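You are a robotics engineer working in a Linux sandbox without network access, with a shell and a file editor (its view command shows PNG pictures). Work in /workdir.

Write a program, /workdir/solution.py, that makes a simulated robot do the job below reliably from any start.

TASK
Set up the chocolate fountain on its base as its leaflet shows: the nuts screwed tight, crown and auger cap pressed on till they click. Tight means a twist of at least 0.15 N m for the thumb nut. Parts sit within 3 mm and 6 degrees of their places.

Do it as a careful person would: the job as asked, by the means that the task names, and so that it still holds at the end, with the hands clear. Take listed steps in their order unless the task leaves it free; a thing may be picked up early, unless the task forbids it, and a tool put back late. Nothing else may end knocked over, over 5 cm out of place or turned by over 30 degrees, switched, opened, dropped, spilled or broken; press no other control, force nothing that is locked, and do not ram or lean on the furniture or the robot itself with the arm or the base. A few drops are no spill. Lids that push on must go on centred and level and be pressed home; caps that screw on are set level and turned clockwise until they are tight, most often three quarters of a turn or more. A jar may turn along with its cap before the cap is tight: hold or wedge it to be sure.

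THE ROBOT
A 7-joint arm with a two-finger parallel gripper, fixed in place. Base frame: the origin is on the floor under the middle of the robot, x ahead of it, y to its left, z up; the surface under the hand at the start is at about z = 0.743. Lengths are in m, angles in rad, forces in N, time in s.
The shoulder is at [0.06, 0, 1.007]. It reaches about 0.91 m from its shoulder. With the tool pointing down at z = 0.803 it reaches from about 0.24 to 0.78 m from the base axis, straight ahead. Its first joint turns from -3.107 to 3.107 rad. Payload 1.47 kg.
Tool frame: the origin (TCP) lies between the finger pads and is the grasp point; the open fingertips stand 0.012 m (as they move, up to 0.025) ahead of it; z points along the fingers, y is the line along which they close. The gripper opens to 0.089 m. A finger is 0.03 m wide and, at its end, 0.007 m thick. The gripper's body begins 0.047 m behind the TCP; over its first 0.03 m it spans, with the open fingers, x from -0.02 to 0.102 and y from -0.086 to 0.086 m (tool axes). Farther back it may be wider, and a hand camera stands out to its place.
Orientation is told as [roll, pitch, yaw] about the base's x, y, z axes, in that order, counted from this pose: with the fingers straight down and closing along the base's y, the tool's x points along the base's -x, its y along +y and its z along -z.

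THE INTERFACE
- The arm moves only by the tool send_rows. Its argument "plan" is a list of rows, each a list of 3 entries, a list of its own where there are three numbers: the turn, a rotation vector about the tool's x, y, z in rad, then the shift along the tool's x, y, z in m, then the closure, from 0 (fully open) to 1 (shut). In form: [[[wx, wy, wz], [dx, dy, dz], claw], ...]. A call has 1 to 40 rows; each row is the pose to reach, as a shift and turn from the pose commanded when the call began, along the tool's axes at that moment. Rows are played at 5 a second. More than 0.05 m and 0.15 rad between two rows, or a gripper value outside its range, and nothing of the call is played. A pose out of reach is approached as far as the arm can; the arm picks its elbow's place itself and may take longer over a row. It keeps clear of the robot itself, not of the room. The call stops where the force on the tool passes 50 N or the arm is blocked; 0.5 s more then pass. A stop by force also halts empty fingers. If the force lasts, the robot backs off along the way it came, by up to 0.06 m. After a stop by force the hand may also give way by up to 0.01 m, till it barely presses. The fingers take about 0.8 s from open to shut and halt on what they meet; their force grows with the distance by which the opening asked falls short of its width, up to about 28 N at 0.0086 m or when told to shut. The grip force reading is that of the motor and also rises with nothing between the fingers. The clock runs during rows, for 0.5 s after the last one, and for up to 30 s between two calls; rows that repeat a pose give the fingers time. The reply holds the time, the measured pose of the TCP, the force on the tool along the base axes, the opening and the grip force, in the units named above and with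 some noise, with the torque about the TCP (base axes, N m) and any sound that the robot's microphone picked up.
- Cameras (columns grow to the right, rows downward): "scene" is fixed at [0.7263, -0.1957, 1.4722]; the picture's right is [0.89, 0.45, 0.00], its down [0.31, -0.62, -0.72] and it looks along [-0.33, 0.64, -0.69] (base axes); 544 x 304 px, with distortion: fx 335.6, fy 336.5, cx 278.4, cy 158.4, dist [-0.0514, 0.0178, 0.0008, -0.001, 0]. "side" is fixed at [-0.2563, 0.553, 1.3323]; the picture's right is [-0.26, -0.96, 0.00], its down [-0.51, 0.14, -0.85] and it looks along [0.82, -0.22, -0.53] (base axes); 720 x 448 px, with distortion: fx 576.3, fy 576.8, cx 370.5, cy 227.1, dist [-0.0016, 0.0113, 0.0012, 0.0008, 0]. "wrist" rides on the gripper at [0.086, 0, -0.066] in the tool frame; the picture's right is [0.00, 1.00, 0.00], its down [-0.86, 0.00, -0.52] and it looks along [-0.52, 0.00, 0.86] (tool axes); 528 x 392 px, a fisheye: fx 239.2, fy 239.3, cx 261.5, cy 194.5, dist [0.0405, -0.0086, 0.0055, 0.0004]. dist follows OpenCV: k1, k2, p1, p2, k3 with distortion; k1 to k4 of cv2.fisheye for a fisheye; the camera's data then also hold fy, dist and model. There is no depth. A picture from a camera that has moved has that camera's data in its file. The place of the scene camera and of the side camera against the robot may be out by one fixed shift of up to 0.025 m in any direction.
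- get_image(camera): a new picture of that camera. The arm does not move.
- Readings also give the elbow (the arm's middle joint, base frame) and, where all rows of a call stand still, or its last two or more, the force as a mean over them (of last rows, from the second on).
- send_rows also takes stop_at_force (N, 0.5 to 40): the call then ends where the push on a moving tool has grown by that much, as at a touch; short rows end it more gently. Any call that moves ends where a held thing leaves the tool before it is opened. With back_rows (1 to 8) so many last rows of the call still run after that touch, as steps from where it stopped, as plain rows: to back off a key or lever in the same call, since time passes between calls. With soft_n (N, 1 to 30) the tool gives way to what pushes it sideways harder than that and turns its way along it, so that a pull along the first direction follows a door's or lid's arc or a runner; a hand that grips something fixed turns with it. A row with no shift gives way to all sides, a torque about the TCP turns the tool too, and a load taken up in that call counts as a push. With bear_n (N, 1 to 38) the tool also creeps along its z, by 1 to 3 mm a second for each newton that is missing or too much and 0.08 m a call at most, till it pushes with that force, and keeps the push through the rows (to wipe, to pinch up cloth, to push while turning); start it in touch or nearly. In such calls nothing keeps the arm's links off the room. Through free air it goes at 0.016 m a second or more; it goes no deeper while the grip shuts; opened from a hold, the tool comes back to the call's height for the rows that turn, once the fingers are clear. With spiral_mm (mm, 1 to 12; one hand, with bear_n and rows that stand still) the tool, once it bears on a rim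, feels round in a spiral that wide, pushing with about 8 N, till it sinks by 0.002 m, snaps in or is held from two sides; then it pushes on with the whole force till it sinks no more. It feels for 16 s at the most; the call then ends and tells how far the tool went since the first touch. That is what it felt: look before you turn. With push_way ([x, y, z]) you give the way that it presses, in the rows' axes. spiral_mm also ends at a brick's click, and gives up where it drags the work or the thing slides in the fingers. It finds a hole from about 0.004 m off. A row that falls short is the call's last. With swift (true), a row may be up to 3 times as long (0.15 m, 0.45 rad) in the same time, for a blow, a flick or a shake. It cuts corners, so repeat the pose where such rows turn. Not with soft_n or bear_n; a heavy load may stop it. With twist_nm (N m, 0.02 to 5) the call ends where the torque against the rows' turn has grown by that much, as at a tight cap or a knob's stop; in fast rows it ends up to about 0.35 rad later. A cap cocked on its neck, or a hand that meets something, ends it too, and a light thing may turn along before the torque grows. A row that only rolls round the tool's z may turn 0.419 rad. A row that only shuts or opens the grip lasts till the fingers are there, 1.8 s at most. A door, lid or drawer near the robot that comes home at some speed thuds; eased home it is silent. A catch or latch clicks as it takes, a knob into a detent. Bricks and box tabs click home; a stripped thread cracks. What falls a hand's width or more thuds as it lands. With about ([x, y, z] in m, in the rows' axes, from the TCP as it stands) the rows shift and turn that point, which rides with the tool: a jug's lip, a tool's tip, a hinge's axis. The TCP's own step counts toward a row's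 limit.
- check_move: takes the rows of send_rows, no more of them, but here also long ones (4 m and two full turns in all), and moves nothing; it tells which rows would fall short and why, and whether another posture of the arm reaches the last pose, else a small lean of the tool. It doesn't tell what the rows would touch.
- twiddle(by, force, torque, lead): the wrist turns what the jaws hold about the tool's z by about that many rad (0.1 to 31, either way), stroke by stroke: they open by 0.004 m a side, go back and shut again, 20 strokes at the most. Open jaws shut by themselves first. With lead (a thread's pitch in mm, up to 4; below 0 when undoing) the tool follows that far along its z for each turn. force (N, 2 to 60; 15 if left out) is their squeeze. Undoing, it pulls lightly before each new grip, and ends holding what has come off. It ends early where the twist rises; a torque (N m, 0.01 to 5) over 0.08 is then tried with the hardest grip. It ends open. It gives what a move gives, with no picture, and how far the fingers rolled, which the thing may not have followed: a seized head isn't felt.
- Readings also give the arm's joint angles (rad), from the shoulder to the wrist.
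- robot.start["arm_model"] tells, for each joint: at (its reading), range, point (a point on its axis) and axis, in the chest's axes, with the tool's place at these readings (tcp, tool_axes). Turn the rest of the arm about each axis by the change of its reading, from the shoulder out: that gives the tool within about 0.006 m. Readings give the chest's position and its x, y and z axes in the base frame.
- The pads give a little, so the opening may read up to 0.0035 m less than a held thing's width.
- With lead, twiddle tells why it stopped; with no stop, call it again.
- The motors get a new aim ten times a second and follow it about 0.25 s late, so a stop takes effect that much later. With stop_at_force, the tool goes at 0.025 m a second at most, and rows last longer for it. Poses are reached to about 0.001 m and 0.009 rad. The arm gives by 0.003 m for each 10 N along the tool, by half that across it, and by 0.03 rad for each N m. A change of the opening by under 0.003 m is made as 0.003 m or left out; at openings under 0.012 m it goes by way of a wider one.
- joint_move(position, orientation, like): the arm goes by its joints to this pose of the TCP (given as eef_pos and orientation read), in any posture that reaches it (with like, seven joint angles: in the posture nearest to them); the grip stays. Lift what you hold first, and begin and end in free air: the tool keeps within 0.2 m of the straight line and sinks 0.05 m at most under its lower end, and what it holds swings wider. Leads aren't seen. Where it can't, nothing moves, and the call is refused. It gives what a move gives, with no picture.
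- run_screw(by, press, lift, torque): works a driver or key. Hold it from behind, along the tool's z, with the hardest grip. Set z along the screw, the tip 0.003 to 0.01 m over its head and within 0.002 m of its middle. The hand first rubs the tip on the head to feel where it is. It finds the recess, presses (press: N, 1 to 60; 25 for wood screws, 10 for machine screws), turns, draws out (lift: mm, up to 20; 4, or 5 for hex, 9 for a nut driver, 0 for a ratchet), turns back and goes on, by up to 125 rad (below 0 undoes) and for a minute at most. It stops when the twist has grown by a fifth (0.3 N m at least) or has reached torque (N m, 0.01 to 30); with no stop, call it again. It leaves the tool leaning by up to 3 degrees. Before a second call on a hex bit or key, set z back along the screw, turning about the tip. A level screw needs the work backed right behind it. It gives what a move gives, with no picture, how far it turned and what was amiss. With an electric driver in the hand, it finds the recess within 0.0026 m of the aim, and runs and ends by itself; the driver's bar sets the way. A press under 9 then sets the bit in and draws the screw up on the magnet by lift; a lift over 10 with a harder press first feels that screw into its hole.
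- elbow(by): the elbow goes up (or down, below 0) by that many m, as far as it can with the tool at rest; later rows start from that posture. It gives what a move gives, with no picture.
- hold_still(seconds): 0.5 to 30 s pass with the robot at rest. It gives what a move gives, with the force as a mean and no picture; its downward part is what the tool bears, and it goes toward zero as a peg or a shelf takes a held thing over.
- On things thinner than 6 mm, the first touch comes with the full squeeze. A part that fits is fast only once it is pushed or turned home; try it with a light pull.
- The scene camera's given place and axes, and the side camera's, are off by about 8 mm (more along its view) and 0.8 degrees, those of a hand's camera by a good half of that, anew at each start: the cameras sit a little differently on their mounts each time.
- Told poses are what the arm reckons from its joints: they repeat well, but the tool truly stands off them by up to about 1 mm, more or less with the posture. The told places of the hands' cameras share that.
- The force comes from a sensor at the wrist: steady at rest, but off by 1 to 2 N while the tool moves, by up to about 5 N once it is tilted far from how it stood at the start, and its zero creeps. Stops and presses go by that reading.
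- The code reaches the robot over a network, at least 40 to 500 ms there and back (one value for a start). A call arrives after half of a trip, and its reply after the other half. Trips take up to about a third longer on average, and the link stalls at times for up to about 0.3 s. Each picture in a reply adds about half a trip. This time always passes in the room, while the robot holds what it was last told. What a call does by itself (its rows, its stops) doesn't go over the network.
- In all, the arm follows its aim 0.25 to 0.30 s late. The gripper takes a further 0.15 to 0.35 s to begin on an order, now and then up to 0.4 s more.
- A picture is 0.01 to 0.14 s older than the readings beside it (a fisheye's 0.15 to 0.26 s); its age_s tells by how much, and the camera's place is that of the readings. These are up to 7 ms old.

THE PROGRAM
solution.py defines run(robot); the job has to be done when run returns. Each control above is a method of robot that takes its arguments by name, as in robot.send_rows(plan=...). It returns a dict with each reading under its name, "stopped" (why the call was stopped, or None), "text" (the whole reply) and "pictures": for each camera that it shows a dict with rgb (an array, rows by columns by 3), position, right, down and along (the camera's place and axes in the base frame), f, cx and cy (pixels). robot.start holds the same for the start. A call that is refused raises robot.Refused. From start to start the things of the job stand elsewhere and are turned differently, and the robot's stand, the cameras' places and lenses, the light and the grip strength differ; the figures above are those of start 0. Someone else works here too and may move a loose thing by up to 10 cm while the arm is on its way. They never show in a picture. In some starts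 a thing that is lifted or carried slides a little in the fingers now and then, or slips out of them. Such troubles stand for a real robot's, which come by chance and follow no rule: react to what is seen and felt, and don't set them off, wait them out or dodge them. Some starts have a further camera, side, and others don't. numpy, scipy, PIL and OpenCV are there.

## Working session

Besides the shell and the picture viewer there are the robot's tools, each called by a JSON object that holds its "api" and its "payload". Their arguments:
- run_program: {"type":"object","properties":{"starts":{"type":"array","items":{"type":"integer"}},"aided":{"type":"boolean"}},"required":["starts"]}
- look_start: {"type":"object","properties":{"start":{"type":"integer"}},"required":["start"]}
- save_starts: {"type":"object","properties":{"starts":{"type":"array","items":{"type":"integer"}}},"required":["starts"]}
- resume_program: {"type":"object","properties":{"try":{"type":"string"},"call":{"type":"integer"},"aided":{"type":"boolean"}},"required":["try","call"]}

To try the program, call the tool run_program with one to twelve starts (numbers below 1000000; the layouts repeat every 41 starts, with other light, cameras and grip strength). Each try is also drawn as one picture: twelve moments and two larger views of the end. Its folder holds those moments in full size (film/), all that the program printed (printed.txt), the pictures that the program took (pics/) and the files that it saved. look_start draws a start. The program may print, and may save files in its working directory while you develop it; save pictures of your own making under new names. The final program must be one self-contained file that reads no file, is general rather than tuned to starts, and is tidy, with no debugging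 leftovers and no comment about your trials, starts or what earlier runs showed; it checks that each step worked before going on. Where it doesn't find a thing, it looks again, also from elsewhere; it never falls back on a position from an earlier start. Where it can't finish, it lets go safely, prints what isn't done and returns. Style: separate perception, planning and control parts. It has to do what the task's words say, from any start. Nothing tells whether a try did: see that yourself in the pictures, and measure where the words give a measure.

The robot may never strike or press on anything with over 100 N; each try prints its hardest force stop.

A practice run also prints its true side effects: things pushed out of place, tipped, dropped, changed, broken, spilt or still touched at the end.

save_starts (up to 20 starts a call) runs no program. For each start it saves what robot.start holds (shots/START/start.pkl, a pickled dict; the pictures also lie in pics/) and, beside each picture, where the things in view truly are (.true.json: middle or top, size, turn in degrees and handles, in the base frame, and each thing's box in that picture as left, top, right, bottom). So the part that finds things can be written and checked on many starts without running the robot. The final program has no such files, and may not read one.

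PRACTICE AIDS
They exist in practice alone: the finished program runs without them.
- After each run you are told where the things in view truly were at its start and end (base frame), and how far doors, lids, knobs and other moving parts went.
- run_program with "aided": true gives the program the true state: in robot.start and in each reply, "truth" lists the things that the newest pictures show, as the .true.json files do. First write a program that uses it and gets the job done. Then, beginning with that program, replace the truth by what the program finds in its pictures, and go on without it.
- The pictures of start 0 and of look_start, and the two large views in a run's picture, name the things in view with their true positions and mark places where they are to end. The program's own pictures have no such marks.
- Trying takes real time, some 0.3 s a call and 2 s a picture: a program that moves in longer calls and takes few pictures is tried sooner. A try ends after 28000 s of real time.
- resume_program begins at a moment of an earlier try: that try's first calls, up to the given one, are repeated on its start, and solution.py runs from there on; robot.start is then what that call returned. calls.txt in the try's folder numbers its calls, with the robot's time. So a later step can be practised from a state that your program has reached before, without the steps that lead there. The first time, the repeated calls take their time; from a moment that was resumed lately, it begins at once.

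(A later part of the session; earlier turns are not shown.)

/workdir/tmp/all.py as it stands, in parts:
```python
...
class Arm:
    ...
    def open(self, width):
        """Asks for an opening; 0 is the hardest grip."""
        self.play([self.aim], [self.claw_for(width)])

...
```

View /workdir/tmp/a.png

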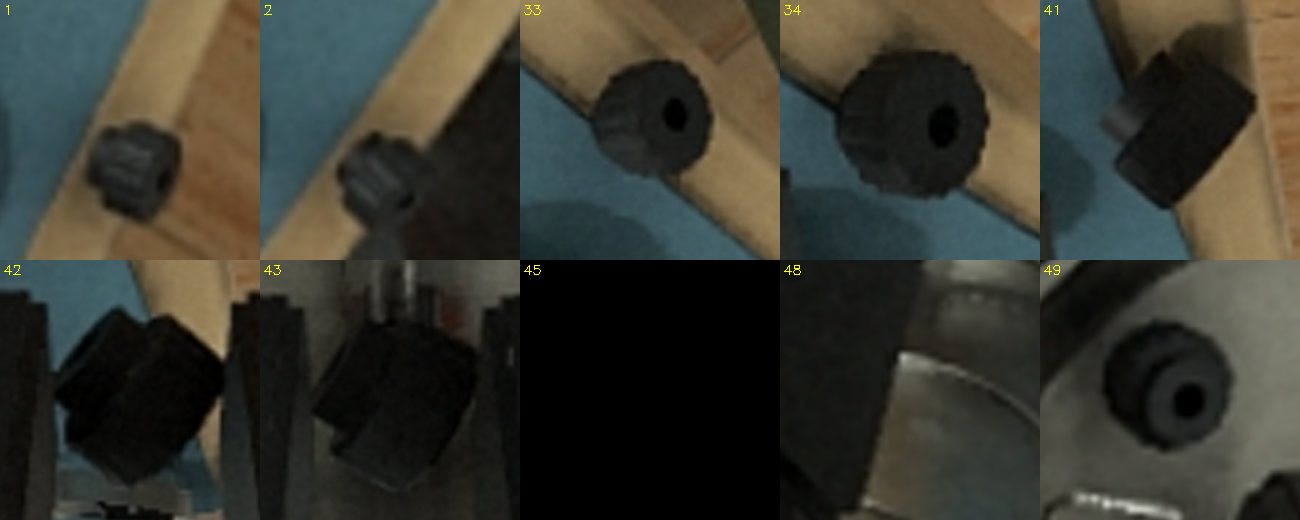

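```bash
cd /workdir && cat > dev/T <<'EOF'
#!/bin/bash
# T run [n]: lines before each trouble
for d in /workdir/runs/$1*; do echo "== $(basename $d)"; W=${W:-175} /workdir/dev/L $(basename $d)/ | grep -vE '^ *[0-9]+ [0-9.]+ ([<>] (recover|lower_to|lift_clear|fit_next$)|> survey|> sits)' | grep -B${2:-2} TROUBLE | sed 's/ cpu[0-9]*//'; done
EOF
chmod +x dev/T; for s in 0 1 2 3 4 5 8; do dev/T 026_start$s/ 2; done 2>&1 | cut -c1-165
```

```text
== calls.txt
ls: cannot access '/workdir/runs/calls.txt/*': No such file or directory
grep: /log.txt: No such file or directory
== film
ls: cannot access '/workdir/runs/film/*': No such file or directory
grep: /log.txt: No such file or directory
== film.png
ls: cannot access '/workdir/runs/film.png/*': No such file or directory
grep: /log.txt: No such file or directory
== log.txt
ls: cannot access '/workdir/runs/log.txt/*': No such file or directory
grep: /log.txt: No such file or directory
== pics
ls: cannot access '/workdir/runs/pics/*': No such file or directory
grep: /log.txt: No such file or directory
== printed.txt
ls: cannot access '/workdir/runs/printed.txt/*': No such file or directory
grep: /log.txt: No such file or directory
== solution.py
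ls: cannot access '/workdir/runs/solution.py/*': No such file or directory
grep: /log.txt: No such file or directory
== v000.pkl
ls: cannot access '/workdir/runs/v000.pkl/*': No such file or directory
grep: /log.txt: No such file or directory
== v001.pkl
ls: cannot access '/workdir/runs/v001.pkl/*': No such file or directory
grep: /log.txt: No such file or directory
== v002.pkl
ls: cannot access '/workdir/runs/v002.pkl/*': No such file or directory
grep: /log.txt: No such file or directory
== v003.pkl
ls: cannot access '/workdir/runs/v003.pkl/*': No such file or directory
grep: /log.txt: No such file or directory
== v004.pkl
ls: cannot access '/workdir/runs/v004.pkl/*': No such file or directory
grep: /log.txt: No such file or directory
== v005.pkl
ls: cannot access '/workdir/runs/v005.pkl/*': No such file or directory
grep: /log.txt: No such file or directory
== v006.pkl
ls: cannot access '/workdir/runs/v006.pkl/*': No such file or directory
grep: /log.txt: No such file or directory
== v007.pkl
ls: cannot access '/workdir/runs/v007.pkl/*': No such file or directory
grep: /log.txt: No such file or directory
== v008.pkl
ls: cannot access '/workdir/runs/v008.pkl/*': No such file or directory
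grep: /log.txt: No such file or directory
== v009.pkl
ls: cannot access '/workdir/runs/v009.pkl/*': No such file or directory
grep: /log.txt: No such file or directory
== v010.pkl
ls: cannot access '/workdir/runs/v010.pkl/*': No such file or directory
grep: /log.txt: No such file or directory
== v011.pkl
ls: cannot access '/workdir/runs/v011.pkl/*': No such file or directory
grep: /log.txt: No such file or directory
== v012.pkl
ls: cannot access '/workdir/runs/v012.pkl/*': No such file or directory
grep: /log.txt: No such file or directory
== v013.pkl
ls: cannot access '/workdir/runs/v013.pkl/*': No such file or directory
grep: /log.txt: No such file or directory
== v014.pkl
ls: cannot access '/workdir/runs/v014.pkl/*': No such file or directory
grep: /log.txt: No such file or directory
== v015.pkl
ls: cannot access '/workdir/runs/v015.pkl/*': No such file or directory
grep: /log.txt: No such file or directory
== v016.pkl
ls: cannot access '/workdir/runs/v016.pkl/*': No such file or directory
grep: /log.txt: No such file or directory
== v017.pkl
ls: cannot access '/workdir/runs/v017.pkl/*': No such file or directory
grep: /log.txt: No such file or directory
== v018.pkl
ls: cannot access '/workdir/runs/v018.pkl/*': No such file or directory
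grep: /log.txt: No such file or directory
== v019.pkl
ls: cannot access '/workdir/runs/v019.pkl/*': No such file or directory
grep: /log.txt: No such file or directory
== v020.pkl
ls: cannot access '/workdir/runs/v020.pkl/*': No such file or directory
grep: /log.txt: No such file or directory
== v021.pkl
ls: cannot access '/workdir/runs/v021.pkl/*': No such file or directory
grep: /log.txt: No such file or directory
== v022.pkl
ls: cannot access '/workdir/runs/v022.pkl/*': No such file or directory
grep: /log.txt: No such file or directory
== v023.pkl
ls: cannot access '/workdir/runs/v023.pkl/*': No such file or directory
grep: /log.txt: No such file or directory
== v024.pkl
ls: cannot access '/workdir/runs/v024.pkl/*': No such file or directory
grep: /log.txt: No such file or directory
== v025.pkl
ls: cannot access '/workdir/runs/v025.pkl/*': No such file or directory
grep: /log.txt: No such file or directory
== v026.pkl
ls: cannot access '/workdir/runs/v026.pkl/*': No such file or directory
grep: /log.txt: No such file or directory
== v027.pkl
ls: cannot access '/workdir/runs/v027.pkl/*': No such file or directory
grep: /log.txt: No such file or directory
== v028.pkl
ls: cannot access '/workdir/runs/v028.pkl/*': No such file or directory
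grep: /log.txt: No such file or directory
== v029.pkl
ls: cannot access '/workdir/runs/v029.pkl/*': No such file or directory
grep: /log.txt: No such file or directory
== v030.pkl
ls: cannot access '/workdir/runs/v030.pkl/*': No such file or directory
grep: /log.txt: No such file or directory
== v031.pkl
ls: cannot access '/workdir/runs/v031.pkl/*': No such file or directory
grep: /log.txt: No such file or directory
== v032.pkl
ls: cannot access '/workdir/runs/v032.pkl/*': No such file or directory
grep: /log.txt: No such file or directory
== v033.pkl
ls: cannot access '/workdir/runs/v033.pkl/*': No such file or directory
grep: /log.txt: No such file or directory
== v034.pkl
ls: cannot access '/workdir/runs/v034.pkl/*': No such file or directory
grep: /log.txt: No such file or directory
== v035.pkl
ls: cannot access '/workdir/runs/v035.pkl/*': No such file or directory
grep: /log.txt: No such file or directory
== v036.pkl
ls: cannot access '/workdir/runs/v036.pkl/*': No such file or directory
grep: /log.txt: No such file or directory
== v037.pkl
ls: cannot access '/workdir/runs/v037.pkl/*': No such file or directory
grep: /log.txt: No such file or directory
== v038.pkl
ls: cannot access '/workdir/runs/v038.pkl/*': No such file or directory
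grep: /log.txt: No such file or directory
== v039.pkl
ls: cannot access '/workdir/runs/v039.pkl/*': No such file or directory
grep: /log.txt: No such file or directory
== v040.pkl
ls: cannot access '/workdir/runs/v040.pkl/*': No such file or directory
grep: /log.txt: No such file or directory
== v041.pkl
ls: cannot access '/workdir/runs/v041.pkl/*': No such file or directory
grep: /log.txt: No such file or directory
== v042.pkl
ls: cannot access '/workdir/runs/v042.pkl/*': No such file or directory
grep: /log.txt: No such file or directory
== v043.pkl
ls: cannot access '/workdir/runs/v043.pkl/*': No such file or directory
grep: /log.txt: No such file or directory
== v044.pkl
ls: cannot access '/workdir/runs/v044.pkl/*': No such file or directory
grep: /log.txt: No such file or directory
== v045.pkl
ls: cannot access '/workdir/runs/v045.pkl/*': No such file or directory
grep: /log.txt: No such file or directory
== v046.pkl
ls: cannot access '/workdir/runs/v046.pkl/*': No such file or directory
grep: /log.txt: No such file or directory
== v047.pkl
ls: cannot access '/workdir/runs/v047.pkl/*': No such file or directory
grep: /log.txt: No such file or directory
== v048.pkl
ls: cannot access '/workdir/runs/v048.pkl/*': No such file or directory
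grep: /log.txt: No such file or directory
== v049.pkl
ls: cannot access '/workdir/runs/v049.pkl/*': No such file or directory
grep: /log.txt: No such file or directory
== v050.pkl
ls: cannot access '/workdir/runs/v050.pkl/*': No such file or directory
grep: /log.txt: No such file or directory
== v051.pkl
ls: cannot access '/workdir/runs/v051.pkl/*': No such file or directory
grep: /log.txt: No such file or directory
== v052.pkl
ls: cannot access '/workdir/runs/v052.pkl/*': No such file or directory
grep: /log.txt: No such file or directory
== v053.pkl
ls: cannot access '/workdir/runs/v053.pkl/*': No such file or directory
grep: /log.txt: No such file or directory
== v054.pkl
ls: cannot access '/workdir/runs/v054.pkl/*': No such file or directory
grep: /log.txt: No such file or directory
== v055.pkl
ls: cannot access '/workdir/runs/v055.pkl/*': No such file or directory
grep: /log.txt: No such file or directory
== v056.pkl
ls: cannot access '/workdir/runs/v056.pkl/*': No such file or directory
grep: /log.txt: No such file or directory
== v057.pkl
ls: cannot access '/workdir/runs/v057.pkl/*': No such file or directory
grep: /log.txt: No such file or directory
== v058.pkl
ls: cannot access '/workdir/runs/v058.pkl/*': No such file or directory
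grep: /log.txt: No such file or directory
== v059.pkl
ls: cannot access '/workdir/runs/v059.pkl/*': No such file or directory
grep: /log.txt: No such file or directory
== v060.pkl
ls: cannot access '/workdir/runs/v060.pkl/*': No such file or directory
grep: /log.txt: No such file or directory
== v061.pkl
ls: cannot access '/workdir/runs/v061.pkl/*': No such file or directory
grep: /log.txt: No such file or directory
== v062.pkl
ls: cannot access '/workdir/runs/v062.pkl/*': No such file or directory
grep: /log.txt: No such file or directory
== v063.pkl
ls: cannot access '/workdir/runs/v063.pkl/*': No such file or directory
grep: /log.txt: No such file or directory
== v064.pkl
ls: cannot access '/workdir/runs/v064.pkl/*': No such file or directory
grep: /log.txt: No such file or directory
== v065.pkl
ls: cannot access '/workdir/runs/v065.pkl/*': No such file or directory
grep: /log.txt: No such file or directory
== v066.pkl
ls: cannot access '/workdir/runs/v066.pkl/*': No such file or directory
grep: /log.txt: No such file or directory
== v067.pkl
ls: cannot access '/workdir/runs/v067.pkl/*': No such file or directory
grep: /log.txt: No such file or directory
== v068.pkl
ls: cannot access '/workdir/runs/v068.pkl/*': No such file or directory
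grep: /log.txt: No such file or directory
== v069.pkl
ls: cannot access '/workdir/runs/v069.pkl/*': No such file or directory
grep: /log.txt: No such file or directory
== v070.pkl
ls: cannot access '/workdir/runs/v070.pkl/*': No such file or directory
grep: /log.txt: No such file or directory
== v071.pkl
ls: cannot access '/workdir/runs/v071.pkl/*': No such file or directory
grep: /log.txt: No such file or directory
== v072.pkl
ls: cannot access '/workdir/runs/v072.pkl/*': No such file or directory
grep: /log.txt: No such file or directory
== v073.pkl
ls: cannot access '/workdir/runs/v073.pkl/*': No such file or directory
grep: /log.txt: No such file or directory
== v074.pkl
ls: cannot access '/workdir/runs/v074.pkl/*': No such file or directory
grep: /log.txt: No such file or directory
== v075.pkl
ls: cannot access '/workdir/runs/v075.pkl/*': No such file or directory
grep: /log.txt: No such file or directory
== v076.pkl
ls: cannot access '/workdir/runs/v076.pkl/*': No such file or directory
grep: /log.txt: No such file or directory
== v077.pkl
ls: cannot access '/workdir/runs/v077.pkl/*': No such file or directory
grep: /log.txt: No such file or directory
== v078.pkl
ls: cannot access '/workdir/runs/v078.pkl/*': No such file or directory
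grep: /log.txt: No such file or directory
== v079.pkl
ls: cannot access '/workdir/runs/v079.pkl/*': No such file or directory
grep: /log.txt: No such file or directory
== v080.pkl
ls: cannot access '/workdir/runs/v080.pkl/*': No such file or directory
grep: /log.txt: No such file or directory
== v081.pkl
ls: cannot access '/workdir/runs/v081.pkl/*': No such file or directory
grep: /log.txt: No such file or directory
== v082.pkl
ls: cannot access '/workdir/runs/v082.pkl/*': No such file or directory
grep: /log.txt: No such file or directory
== v083.pkl
ls: cannot access '/workdir/runs/v083.pkl/*': No such file or directory
grep: /log.txt: No such file or directory
== v084.pkl
ls: cannot access '/workdir/runs/v084.pkl/*': No such file or directory
grep: /log.txt: No such file or directory
== v085.pkl
ls: cannot access '/workdir/runs/v085.pkl/*': No such file or directory
grep: /log.txt: No such file or directory
== v086.pkl
ls: cannot access '/workdir/runs/v086.pkl/*': No such file or directory
grep: /log.txt: No such file or directory
== v087.pkl
ls: cannot access '/workdir/runs/v087.pkl/*': No such file or directory
grep: /log.txt: No such file or directory
== v088.pkl
ls: cannot access '/workdir/runs/v088.pkl/*': No such file or directory
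grep: /log.txt: No such file or directory
== v089.pkl
ls: cannot access '/workdir/runs/v089.pkl/*': No such file or directory
grep: /log.txt: No such file or directory
== v090.pkl
ls: cannot access '/workdir/runs/v090.pkl/*': No such file or directory
grep: /log.txt: No such file or directory
== v091.pkl
ls: cannot access '/workdir/runs/v091.pkl/*': No such file or directory
grep: /log.txt: No such file or directory
== v092.pkl
ls: cannot access '/workdir/runs/v092.pkl/*': No such file or directory
grep: /log.txt: No such file or directory
== v093.pkl
ls: cannot access '/workdir/runs/v093.pkl/*': No such file or directory
grep: /log.txt: No such file or directory
== calls.txt
ls: cannot access '/workdir/runs/calls.txt/*': No such file or directory
grep: /log.txt: No such file or directory
== film
ls: cannot access '/workdir/runs/film/*': No such file or directory
grep: /log.txt: No such file or directory
== film.png
ls: cannot access '/workdir/runs/film.png/*': No such file or directory
grep: /log.txt: No such file or directory
== log.txt
ls: cannot access '/workdir/runs/log.txt/*': No such file or directory
grep: /log.txt: No such file or directory
== pics
ls: cannot access '/workdir/runs/pics/*': No such file or directory
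grep: /log.txt: No such file or directory
== printed.txt
ls: cannot access '/workdir/runs/printed.txt/*': No such file or directory
grep: /log.txt: No such file or directory
== solution.py
ls: cannot access '/workdir/runs/solution.py/*': No such file or directory
grep: /log.txt: No such file or directory
== v000.pkl
ls: cannot access '/workdir/runs/v000.pkl/*': No such file or directory
grep: /log.txt: No such file or directory
== v001.pkl
ls: cannot access '/workdir/runs/v001.pkl/*': No such file or directory
grep: /log.txt: No such file or directory
== v002.pkl
ls: cannot access '/workdir/runs/v002.pkl/*': No such file or directory
grep: /log.txt: No such file or directory
== v003.pkl
ls: cannot access '/workdir/runs/v003.pkl/*': No such file or directory
grep: /log.txt: No such file or directory
== v004.pkl
ls: cannot access '/workdir/runs/v004.pkl/*': No such file or directory
grep: /log.txt: No such file or directory
== v005.pkl
ls: cannot access '/workdir/runs/v005.pkl/*': No such file or directory
grep: /log.txt: No such file or directory
== v006.pkl
ls: cannot access '/workdir/runs/v006.pkl/*': No such file or directory
grep: /log.txt: No such file or directory
== v007.pkl
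ls: cannot access '/workdir/runs/v007.pkl/*': No such file or directory
grep: /log.txt: No such file or directory
== v008.pkl
ls: cannot access '/workdir/runs/v008.pkl/*': No such file or directory
grep: /log.txt: No such file or directory
== v009.pkl
ls: cannot access '/workdir/runs/v009.pkl/*': No such file or directory
grep: /log.txt: No such file or directory
== v010.pkl
ls: cannot access '/workdir/runs/v010.pkl/*': No such file or directory
grep: /log.txt: No such file or directory
== v011.pkl
ls: cannot access '/workdir/runs/v011.pkl/*': No such file or directory
< truncated lines 360-1805 >
... such file or directory
grep: /log.txt: No such file or directory
== v073.pkl
ls: cannot access '/workdir/runs/v073.pkl/*': No such file or directory
grep: /log.txt: No such file or directory
== v074.pkl
ls: cannot access '/workdir/runs/v074.pkl/*': No such file or directory
grep: /log.txt: No such file or directory
== v075.pkl
ls: cannot access '/workdir/runs/v075.pkl/*': No such file or directory
grep: /log.txt: No such file or directory
== v076.pkl
ls: cannot access '/workdir/runs/v076.pkl/*': No such file or directory
grep: /log.txt: No such file or directory
== v077.pkl
ls: cannot access '/workdir/runs/v077.pkl/*': No such file or directory
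grep: /log.txt: No such file or directory
== v078.pkl
ls: cannot access '/workdir/runs/v078.pkl/*': No such file or directory
grep: /log.txt: No such file or directory
== v079.pkl
ls: cannot access '/workdir/runs/v079.pkl/*': No such file or directory
grep: /log.txt: No such file or directory
== v080.pkl
ls: cannot access '/workdir/runs/v080.pkl/*': No such file or directory
grep: /log.txt: No such file or directory
== v081.pkl
ls: cannot access '/workdir/runs/v081.pkl/*': No such file or directory
grep: /log.txt: No such file or directory
== v082.pkl
ls: cannot access '/workdir/runs/v082.pkl/*': No such file or directory
grep: /log.txt: No such file or directory
== v083.pkl
ls: cannot access '/workdir/runs/v083.pkl/*': No such file or directory
grep: /log.txt: No such file or directory
== v084.pkl
ls: cannot access '/workdir/runs/v084.pkl/*': No such file or directory
grep: /log.txt: No such file or directory
== v085.pkl
ls: cannot access '/workdir/runs/v085.pkl/*': No such file or directory
grep: /log.txt: No such file or directory
== v086.pkl
ls: cannot access '/workdir/runs/v086.pkl/*': No such file or directory
grep: /log.txt: No such file or directory
== v087.pkl
ls: cannot access '/workdir/runs/v087.pkl/*': No such file or directory
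grep: /log.txt: No such file or directory
== v088.pkl
ls: cannot access '/workdir/runs/v088.pkl/*': No such file or directory
grep: /log.txt: No such file or directory
== v089.pkl
ls: cannot access '/workdir/runs/v089.pkl/*': No such file or directory
grep: /log.txt: No such file or directory
== calls.txt
ls: cannot access '/workdir/runs/calls.txt/*': No such file or directory
grep: /log.txt: No such file or directory
== film
ls: cannot access '/workdir/runs/film/*': No such file or directory
grep: /log.txt: No such file or directory
== film.png
ls: cannot access '/workdir/runs/film.png/*': No such file or directory
grep: /log.txt: No such file or directory
== log.txt
ls: cannot access '/workdir/runs/log.txt/*': No such file or directory
grep: /log.txt: No such file or directory
== pics
ls: cannot access '/workdir/runs/pics/*': No such file or directory
grep: /log.txt: No such file or directory
== printed.txt
ls: cannot access '/workdir/runs/printed.txt/*': No such file or directory
grep: /log.txt: No such file or directory
== solution.py
ls: cannot access '/workdir/runs/solution.py/*': No such file or directory
grep: /log.txt: No such file or directory
== v000.pkl
ls: cannot access '/workdir/runs/v000.pkl/*': No such file or directory
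grep: /log.txt: No such file or directory
== v001.pkl
ls: cannot access '/workdir/runs/v001.pkl/*': No such file or directory
grep: /log.txt: No such file or directory
== v002.pkl
ls: cannot access '/workdir/runs/v002.pkl/*': No such file or directory
grep: /log.txt: No such file or directory
== v003.pkl
ls: cannot access '/workdir/runs/v003.pkl/*': No such file or directory
grep: /log.txt: No such file or directory
== v004.pkl
ls: cannot access '/workdir/runs/v004.pkl/*': No such file or directory
grep: /log.txt: No such file or directory
== v005.pkl
ls: cannot access '/workdir/runs/v005.pkl/*': No such file or directory
grep: /log.txt: No such file or directory
== v006.pkl
ls: cannot access '/workdir/runs/v006.pkl/*': No such file or directory
grep: /log.txt: No such file or directory
== v007.pkl
ls: cannot access '/workdir/runs/v007.pkl/*': No such file or directory
grep: /log.txt: No such file or directory
== v008.pkl
ls: cannot access '/workdir/runs/v008.pkl/*': No such file or directory
grep: /log.txt: No such file or directory
== v009.pkl
ls: cannot access '/workdir/runs/v009.pkl/*': No such file or directory
grep: /log.txt: No such file or directory
== v010.pkl
ls: cannot access '/workdir/runs/v010.pkl/*': No such file or directory
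grep: /log.txt: No such file or directory
== v011.pkl
ls: cannot access '/workdir/runs/v011.pkl/*': No such file or directory
grep: /log.txt: No such file or directory
== v012.pkl
ls: cannot access '/workdir/runs/v012.pkl/*': No such file or directory
grep: /log.txt: No such file or directory
== v013.pkl
ls: cannot access '/workdir/runs/v013.pkl/*': No such file or directory
grep: /log.txt: No such file or directory
== v014.pkl
ls: cannot access '/workdir/runs/v014.pkl/*': No such file or directory
grep: /log.txt: No such file or directory
== v015.pkl
ls: cannot access '/workdir/runs/v015.pkl/*': No such file or directory
grep: /log.txt: No such file or directory
== v016.pkl
ls: cannot access '/workdir/runs/v016.pkl/*': No such file or directory
grep: /log.txt: No such file or directory
== v017.pkl
ls: cannot access '/workdir/runs/v017.pkl/*': No such file or directory
grep: /log.txt: No such file or directory
== v018.pkl
ls: cannot access '/workdir/runs/v018.pkl/*': No such file or directory
grep: /log.txt: No such file or directory
== v019.pkl
ls: cannot access '/workdir/runs/v019.pkl/*': No such file or directory
grep: /log.txt: No such file or directory
== v020.pkl
ls: cannot access '/workdir/runs/v020.pkl/*': No such file or directory
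grep: /log.txt: No such file or directory
== v021.pkl
ls: cannot access '/workdir/runs/v021.pkl/*': No such file or directory
grep: /log.txt: No such file or directory
== v022.pkl
ls: cannot access '/workdir/runs/v022.pkl/*': No such file or directory
grep: /log.txt: No such file or directory
== v023.pkl
ls: cannot access '/workdir/runs/v023.pkl/*': No such file or directory
grep: /log.txt: No such file or directory
== v024.pkl
ls: cannot access '/workdir/runs/v024.pkl/*': No such file or directory
grep: /log.txt: No such file or directory
== v025.pkl
ls: cannot access '/workdir/runs/v025.pkl/*': No such file or directory
grep: /log.txt: No such file or directory
== v026.pkl
ls: cannot access '/workdir/runs/v026.pkl/*': No such file or directory
grep: /log.txt: No such file or directory
== v027.pkl
ls: cannot access '/workdir/runs/v027.pkl/*': No such file or directory
grep: /log.txt: No such file or directory
== v028.pkl
ls: cannot access '/workdir/runs/v028.pkl/*': No such file or directory
grep: /log.txt: No such file or directory
== v029.pkl
ls: cannot access '/workdir/runs/v029.pkl/*': No such file or directory
grep: /log.txt: No such file or directory
== v030.pkl
ls: cannot access '/workdir/runs/v030.pkl/*': No such file or directory
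grep: /log.txt: No such file or directory
== v031.pkl
ls: cannot access '/workdir/runs/v031.pkl/*': No such file or directory
grep: /log.txt: No such file or directory
== v032.pkl
ls: cannot access '/workdir/runs/v032.pkl/*': No such file or directory
grep: /log.txt: No such file or directory
== v033.pkl
ls: cannot access '/workdir/runs/v033.pkl/*': No such file or directory
grep: /log.txt: No such file or directory
== v034.pkl
ls: cannot access '/workdir/runs/v034.pkl/*': No such file or directory
grep: /log.txt: No such file or directory
== v035.pkl
ls: cannot access '/workdir/runs/v035.pkl/*': No such file or directory
grep: /log.txt: No such file or directory
== v036.pkl
ls: cannot access '/workdir/runs/v036.pkl/*': No such file or directory
grep: /log.txt: No such file or directory
== v037.pkl
ls: cannot access '/workdir/runs/v037.pkl/*': No such file or directory
grep: /log.txt: No such file or directory
== v038.pkl
ls: cannot access '/workdir/runs/v038.pkl/*': No such file or directory
grep: /log.txt: No such file or directory
== v039.pkl
ls: cannot access '/workdir/runs/v039.pkl/*': No such file or directory
grep: /log.txt: No such file or directory
== v040.pkl
ls: cannot access '/workdir/runs/v040.pkl/*': No such file or directory
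grep: /log.txt: No such file or directory
== v041.pkl
ls: cannot access '/workdir/runs/v041.pkl/*': No such file or directory
grep: /log.txt: No such file or directory
== v042.pkl
ls: cannot access '/workdir/runs/v042.pkl/*': No such file or directory
grep: /log.txt: No such file or directory
== v043.pkl
ls: cannot access '/workdir/runs/v043.pkl/*': No such file or directory
grep: /log.txt: No such file or directory
== v044.pkl
ls: cannot access '/workdir/runs/v044.pkl/*': No such file or directory
grep: /log.txt: No such file or directory
== v045.pkl
ls: cannot access '/workdir/runs/v045.pkl/*': No such file or directory
grep: /log.txt: No such file or directory
== v046.pkl
ls: cannot access '/workdir/runs/v046.pkl/*': No such file or directory
grep: /log.txt: No such file or directory
== v047.pkl
ls: cannot access '/workdir/runs/v047.pkl/*': No such file or directory
grep: /log.txt: No such file or directory
== v048.pkl
ls: cannot access '/workdir/runs/v048.pkl/*': No such file or directory
grep: /log.txt: No such file or directory
== v049.pkl
ls: cannot access '/workdir/runs/v049.pkl/*': No such file or directory
grep: /log.txt: No such file or directory
== v050.pkl
ls: cannot access '/workdir/runs/v050.pkl/*': No such file or directory
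grep: /log.txt: No such file or directory
== v051.pkl
ls: cannot access '/workdir/runs/v051.pkl/*': No such file or directory
grep: /log.txt: No such file or directory
== v052.pkl
ls: cannot access '/workdir/runs/v052.pkl/*': No such file or directory
grep: /log.txt: No such file or directory
== v053.pkl
ls: cannot access '/workdir/runs/v053.pkl/*': No such file or directory
grep: /log.txt: No such file or directory
== v054.pkl
ls: cannot access '/workdir/runs/v054.pkl/*': No such file or directory
grep: /log.txt: No such file or directory
== v055.pkl
ls: cannot access '/workdir/runs/v055.pkl/*': No such file or directory
grep: /log.txt: No such file or directory
== v056.pkl
ls: cannot access '/workdir/runs/v056.pkl/*': No such file or directory
grep: /log.txt: No such file or directory
== v057.pkl
ls: cannot access '/workdir/runs/v057.pkl/*': No such file or directory
grep: /log.txt: No such file or directory
== v058.pkl
ls: cannot access '/workdir/runs/v058.pkl/*': No such file or directory
grep: /log.txt: No such file or directory
== v059.pkl
ls: cannot access '/workdir/runs/v059.pkl/*': No such file or directory
grep: /log.txt: No such file or directory
== v060.pkl
ls: cannot access '/workdir/runs/v060.pkl/*': No such file or directory
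grep: /log.txt: No such file or directory
== v061.pkl
ls: cannot access '/workdir/runs/v061.pkl/*': No such file or directory
grep: /log.txt: No such file or directory
== v062.pkl
ls: cannot access '/workdir/runs/v062.pkl/*': No such file or directory
grep: /log.txt: No such file or directory
== v063.pkl
ls: cannot access '/workdir/runs/v063.pkl/*': No such file or directory
grep: /log.txt: No such file or directory
== v064.pkl
ls: cannot access '/workdir/runs/v064.pkl/*': No such file or directory
grep: /log.txt: No such file or directory
== v065.pkl
ls: cannot access '/workdir/runs/v065.pkl/*': No such file or directory
grep: /log.txt: No such file or directory
== v066.pkl
ls: cannot access '/workdir/runs/v066.pkl/*': No such file or directory
grep: /log.txt: No such file or directory
== v067.pkl
ls: cannot access '/workdir/runs/v067.pkl/*': No such file or directory
grep: /log.txt: No such file or directory
== v068.pkl
ls: cannot access '/workdir/runs/v068.pkl/*': No such file or directory
grep: /log.txt: No such file or directory
== v069.pkl
ls: cannot access '/workdir/runs/v069.pkl/*': No such file or directory
grep: /log.txt: No such file or directory
== v070.pkl
ls: cannot access '/workdir/runs/v070.pkl/*': No such file or directory
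grep: /log.txt: No such file or directory
== v071.pkl
ls: cannot access '/workdir/runs/v071.pkl/*': No such file or directory
grep: /log.txt: No such file or directory
== v072.pkl
ls: cannot access '/workdir/runs/v072.pkl/*': No such file or directory
grep: /log.txt: No such file or directory
== v073.pkl
ls: cannot access '/workdir/runs/v073.pkl/*': No such file or directory
grep: /log.txt: No such file or directory
== v074.pkl
ls: cannot access '/workdir/runs/v074.pkl/*': No such file or directory
grep: /log.txt: No such file or directory
== v075.pkl
ls: cannot access '/workdir/runs/v075.pkl/*': No such file or directory
grep: /log.txt: No such file or directory
== v076.pkl
ls: cannot access '/workdir/runs/v076.pkl/*': No such file or directory
grep: /log.txt: No such file or directory
== v077.pkl
ls: cannot access '/workdir/runs/v077.pkl/*': No such file or directory
grep: /log.txt: No such file or directory
== v078.pkl
ls: cannot access '/workdir/runs/v078.pkl/*': No such file or directory
grep: /log.txt: No such file or directory
== v079.pkl
ls: cannot access '/workdir/runs/v079.pkl/*': No such file or directory
grep: /log.txt: No such file or directory
== v080.pkl
ls: cannot access '/workdir/runs/v080.pkl/*': No such file or directory
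grep: /log.txt: No such file or directory
== v081.pkl
ls: cannot access '/workdir/runs/v081.pkl/*': No such file or directory
grep: /log.txt: No such file or directory
== v082.pkl
ls: cannot access '/workdir/runs/v082.pkl/*': No such file or directory
grep: /log.txt: No such file or directory
== v083.pkl
ls: cannot access '/workdir/runs/v083.pkl/*': No such file or directory
grep: /log.txt: No such file or directory
== v084.pkl
ls: cannot access '/workdir/runs/v084.pkl/*': No such file or directory
grep: /log.txt: No such file or directory
== v085.pkl
ls: cannot access '/workdir/runs/v085.pkl/*': No such file or directory
grep: /log.txt: No such file or directory
== v086.pkl
ls: cannot access '/workdir/runs/v086.pkl/*': No such file or directory
grep: /log.txt: No such file or directory
== v087.pkl
ls: cannot access '/workdir/runs/v087.pkl/*': No such file or directory
grep: /log.txt: No such file or directory
== v088.pkl
ls: cannot access '/workdir/runs/v088.pkl/*': No such file or directory
grep: /log.txt: No such file or directory
== v089.pkl
ls: cannot access '/workdir/runs/v089.pkl/*': No such file or directory
grep: /log.txt: No such file or directory
== v090.pkl
ls: cannot access '/workdir/runs/v090.pkl/*': No such file or directory
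grep: /log.txt: No such file or directory
== v091.pkl
ls: cannot access '/workdir/runs/v091.pkl/*': No such file or directory
grep: /log.txt: No such file or directory
== v092.pkl
ls: cannot access '/workdir/runs/v092.pkl/*': No such file or directory
grep: /log.txt: No such file or directory
== v093.pkl
ls: cannot access '/workdir/runs/v093.pkl/*': No such file or directory
grep: /log.txt: No such file or directory
```

```bash
cd /workdir && cat > dev/T <<'EOF'
#!/bin/bash
# T run n start... : n lines before each trouble
r=$1; n=$2; shift; shift
for s in "$@"; do echo "== $s"; grep -vE '^ *[0-9]+ +[0-9.]+ +(\. |view|[<>] (travel|recover|lower_to|lift_clear|refind)|< (bring|release|pick)|> (survey|sits|fit_next))' /workdir/runs/${r}_start$s/log.txt | sed 's/  */ /g; s/ cpu[0-9]*//; s/<[a-z ]*\[[^>]*> -> //; s/ [0-9.]* \([=<>T]\)/ \1/' | grep -B$n TROUBLE | grep -v '^--' | cut -c1-${W:-130}; done 2>&1 | head -${H:-90}
EOF
dev/T 026 2 0 1 2 3 4 5 8
```

```text
== 0
 607 = fit_seated <smallest tier [546.1 438.8 934.3] t3.1 s0.69> 0.6858
 607 < sits False
 607 TROUBLE fit_next the smallest tier does not sit right
== 1
 69 = fit_seated <shaft seal [610.7 391.7 823.8] t0.3 s0.79> 0.7893
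 69 < sits False
 69 TROUBLE fit_next the shaft seal does not sit right
== 2
 18 > pick <shaft seal [414.8 520.7 744.8] t0.5 s0.79> seat[505.7 427.1 815.9]
 21 = refit <shaft seal [414.8 520.7 744.8] t0.5 s0.00> False
 21 TROUBLE pick the shaft seal is no longer where it was
 496 = refit <crumb screen [174.4 410.6 743.6] t0.2 s0.62> True
 502 = fit_held <crumb screen [177.5 411.8 788.9] t0.7 s0.55> 0.5485
 502 TROUBLE fit_next the crumb screen is held so that it cannot be put on
 512 > turn_base_back
 512 < turn_base_back
 512 TROUBLE fit_next the crumb screen is held so that it cannot be put on
== 3
 115 = fit_held <tower [ 548. -215.9 996.3] t0.5 y-119.9 s0.35> 0.3539
 115 = fit_fountain <base [ 547.5 -216.8 816.6] t0.0 y0.0 s0.48> 0.1355
 115 TROUBLE bring the fountain is not seen where it was
 134 = fit_held <tower [ 549.4 -216.5 995.5] t0.0 y-119.4 s0.50> 0.5047
 134 = fit_fountain <base [ 550.6 -215.1 815.5] t0.0 y0.1 s0.48> 0.1891
 134 TROUBLE bring the fountain is not seen where it was
 147 > pick <tower [530.1 39.8 763.1] t0.1 y89.8 s0.50> seat[ 550.1 -216.2 815.5]
 150 = refit <tower [530.1 39.8 763.1] t0.1 y89.8 s0.00> False
 150 TROUBLE pick the tower is no longer where it was
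 486 = refit <crumb screen [365.4 10.2 743.7] t0.1 s0.82> True
 492 = fit_held <crumb screen [365.1 7.9 787.7] t2.1 s0.77> 0.7697
 492 TROUBLE fit_next the crumb screen is held so that it cannot be put on
 503 > turn_base_back
 503 < turn_base_back
 503 TROUBLE fit_next the crumb screen is held so that it cannot be put on
== 4
 389 = refit <crumb screen [364.9 110.2 742.9] t0.3 s0.78> True
 395 = fit_held <crumb screen [368.3 108. 783.3] t0.3 s0.68> 0.6825
 395 TROUBLE fit_next the crumb screen is held so that it cannot be put on
 404 > turn_base_back
 404 < turn_base_back
 404 TROUBLE fit_next the crumb screen is held so that it cannot be put on
 419 < turn_base_back
 419 > pick <crumb screen [555.3 99.6 742.7] t0.2 s0.81> seat[ 549.5 -106.6 814.1]
 419 TROUBLE travel there is no free way
 565 = fit_seated <smallest tier [ 549.9 -107.7 934.5] t1.5 s0.71> 0.7098
 565 < sits False
 565 TROUBLE fit_next the smallest tier does not sit right
 578 = fit_seated <smallest tier [ 548.8 -107.6 934.1] t0.2 s0.62> 0.6225
 578 < sits False
 578 TROUBLE fit_next the smallest tier does not sit right
== 5
 588 = fit_seated <smallest tier [531.3 397.8 934.4] t0.8 s0.72> 0.7161
 588 < sits False
 588 TROUBLE fit_next the smallest tier does not sit right
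== 8
 390 = refit <crumb screen [335.8 69.5 743.2] t0.3 s0.83> True
 396 = fit_held <crumb screen [335.6 69.1 786.2] t1.6 s0.85> 0.8470
 396 TROUBLE fit_next the crumb screen is held so that it cannot be put on
 405 > turn_base_back
 405 < turn_base_back
 405 TROUBLE fit_next the crumb screen is held so that it cannot be put on
 500 = fit_seated <large tier [ 550.7 -157.1 886.6] t0.3 s0.00> 0.0000
 500 < sits False
 500 TROUBLE fit_next the large tier does not sit right
 561 = fit_seated <smallest tier [ 552.2 -156. 934.7] t3.2 s0.78> 0.7756
 561 < sits False
 561 TROUBLE fit_next the smallest tier does not sit right
```

```bash
cd /workdir && dev/T 026 3 7 10 | head -75; python3 - <<'EOF'
import re,glob,collections,numpy as np
D=collections.defaultdict(list)
for f in glob.glob('/workdir/runs/026_*/log.txt'):
    bz=None
    for l in open(f):
        m=re.search(r'fit_fountain.*-> <base \[([^\]]*)\]',l)
        if m: bz=float(m[1].split()[2])
        m=re.search(r'fit_seated.*-> <([a-z ]*) \[([^\]]*)\].* ([0-9.]+)$',l)
        if m and float(m[3])>.25: D[m[1]].append(float(m[2].split()[2])-bz)
for k,v in D.items(): print(k,np.round(np.percentile(v,[0,25,50,75,100]),1),len(v))
EOF
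```

```text
== 7
 57 > pick <auger [469.7 33.1 742.9] t0.0 y-88.8 s0.47> seat[ 549.5 -106.5 824.6]
 60 = refit <auger [469.4 33.3 743.1] t0.1 y-89.1 s0.44> True
 63 = refit <auger [469.4 33.3 743.1] t0.1 y-89.1 s0.00> False
 63 TROUBLE pick the auger is no longer where it was
 120 > bring seat[ 549.6 -106.2 814.7]
 126 = fit_held <tower [ 557.6 -82.5 1006.1] t11.7 y40.1 s0.28> 0.2774
 126 = fit_fountain <base [ 549.3 -107.4 814.7] t0.0 y-0.3 s0.57> 0.1471
 126 TROUBLE bring the fountain is not seen where it was
 137 > bring seat[ 549.4 -106.2 815.3]
 141 = fit_held <tower [ 550.1 -105. 994.6] t0.4 y-95.7 s0.37> 0.3655
 141 = fit_fountain <base [ 549.1 -107.1 815.3] t0.0 y-0.5 s0.57> 0.1748
 141 TROUBLE bring the fountain is not seen where it was
 154 < put_down
 154 > pick <tower [581.2 90.4 763. ] t0.4 y-29.7 s0.48> seat[ 549.3 -106.4 815.8]
 159 = refit <tower [581.2 90.4 763. ] t0.4 y-29.7 s0.00> False
 159 TROUBLE pick the tower is no longer where it was
 192 = fit_fountain <base [ 549.3 -105.4 814.6] t0.0 y-0.3 s0.57> 0.4807
 195 = fit_held <tower [ 549.9 -105.6 994.8] t0.1 y119.9 s0.45> 0.4483
 195 = fit_fountain <base [ 549.9 -105.1 814.7] t0.0 y-0.3 s0.57> 0.3489
 235 TROUBLE lower_to the tower does not go down
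 250 < put_down
 250 > pick <tower [565.3 133.4 751.3] t0.4 y-29.8 s0.48> seat[ 549.7 -106.2 815. ]
 253 = refit <tower [565.3 133.4 751.3] t0.4 y-29.8 s0.00> False
 253 TROUBLE pick the tower is no longer where it was
 270 > pick <tower [579.4 128. 740.8] t0.1 y-58.5 s0.58> seat[ 549.4 -106.5 814.6]
 274 = refit <tower [579. 128.6 741.8] t0.3 y-58.9 s0.51> True
 277 = refit <tower [579. 128.6 741.8] t0.3 y-58.9 s0.00> False
 277 TROUBLE pick the tower is no longer where it was
== 10
 548 = fit_fountain <base [635.2 325. 814.5] t0.0 y112.1 s0.52> 0.3815
 551 = fit_held <thumb nut [616.4 370.8 837.1] t0.4 s0.35> 0.3533
 551 = fit_fountain <base [635.3 325.1 814.7] t0.0 y112.1 s0.52> 0.3848
 590 TROUBLE lower_to the thumb nut does not go down
1110 < tighten False h6.1 [-0.0]
1112 > tighten
1116 < tighten False h6.1 [-0.02]
1116 TROUBLE screw_down a thumb nut does not get tight
1335 = fit_fountain <base [637.1 330.5 814.3] t0.0 y41.1 s0.52> 0.2875
1335 = fit_seated <largest tier [636.7 330.6 849.7] t0.9 s0.73> 0.7347
1335 < sits False
1335 TROUBLE fit_next the largest tier does not sit right
1348 = fit_fountain <base [636.9 330.4 814.7] t0.0 y41.3 s0.52> 0.3946
1348 = fit_seated <largest tier [636.6 330.3 860.4] t1.5 s0.38> 0.3810
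1348 < sits False
1348 TROUBLE fit_next the largest tier does not sit right
1358 > pick <largest tier [635.7 330.2 860.1] t1.0 s0.41> seat[636.4 330.6 852. ]
1361 = refit <largest tier [636.6 330.1 859.9] t0.5 s0.44> True
1364 = refit <largest tier [636.8 330.1 859.6] t1.0 s0.48> True
1368 TROUBLE pick the fingers did not close on the largest tier
1385 = fit_fountain <base [636. 330.7 814.7] t0.0 y-13.0 s0.52> 0.3140
1385 = fit_fountain <base [636. 330.7 814.7] t0.0 y-13.0 s0.52> 0.3142
1401 TROUBLE travel there is no free way
1401 = fit_fountain <base [636.8 330.8 815.6] t0.0 y31.9 s0.52> 0.2731
1401 = fit_fountain <base [636.8 330.8 815.7] t0.0 y31.8 s0.52> 0.2760
1401 < survey [<base [636. 330.7 814.7] t0.0 y-13.0 s0.52> <shaft seal [636. 330.7 814.7] t0.0 s0.66> <auger [636. 330.7 824.7] t0
1401 TROUBLE fit_next the largest tier is not to be found
1418 = fit_fountain <base [635.5 331.3 814.4] t0.0 y41.8 s0.52> 0.3082
1418 = fit_fountain <base [635.5 331.3 814.4] t0.0 y41.8 s0.52> 0.3078
1433 TROUBLE travel there is no free way
1433 = fit_fountain <base [635.4 331.5 814.1] t0.0 y41.6 s0.52> 0.3299
1433 = fit_fountain <base [635.4 331.5 814.1] t0.0 y41.6 s0.52> 0.3303
1433 < survey [<base [635.4 331.5 814.1] t0.0 y41.6 s0.52> <shaft seal [635.4 331.5 814.1] t0.0 s0.66> <auger [635.4 331.5 824.1] 
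1433 TROUBLE fit_next the largest tier is not to be found
1435 TROUBLE travel there is no free way
1435 TROUBLE travel there is no free way
1435 TROUBLE travel there is no free way
1435 TROUBLE travel there is no free way
1435 TROUBLE travel there is no free way
1435 TROUBLE travel there is no free way
1435 TROUBLE travel there is no free way
1435 TROUBLE travel there is no free way
1435 TROUBLE travel there is no free way
1435 TROUBLE travel there is no free way
1435 TROUBLE travel there is no free way
shaft seal [-0.3 -0.1  0.1  0.3  8.2] 12
auger [ 9.7  9.9 10.3 10.5 10.7] 10
tower [-1.4 -1.2 -0.8 -0.5 -0.1] 10
thumb nut [2.4 4.3 4.6 5.  9.8] 38
crumb screen [-0.9 -0.6 -0.4 -0.4  0.5] 9
largest tier [35.4 36.2 36.8 39.  45.7] 12
large tier [65.1 65.3 65.5 65.6 65.9] 9
small tier [92.  93.1 93.3 93.4 93.8] 8
smallest tier [119.  119.4 119.5 119.6 120.3] 18
crown [148.5 148.9 149.  149.3 150.4] 8
auger cap [157.  157.1 157.4 157.4 157.6] 8
```

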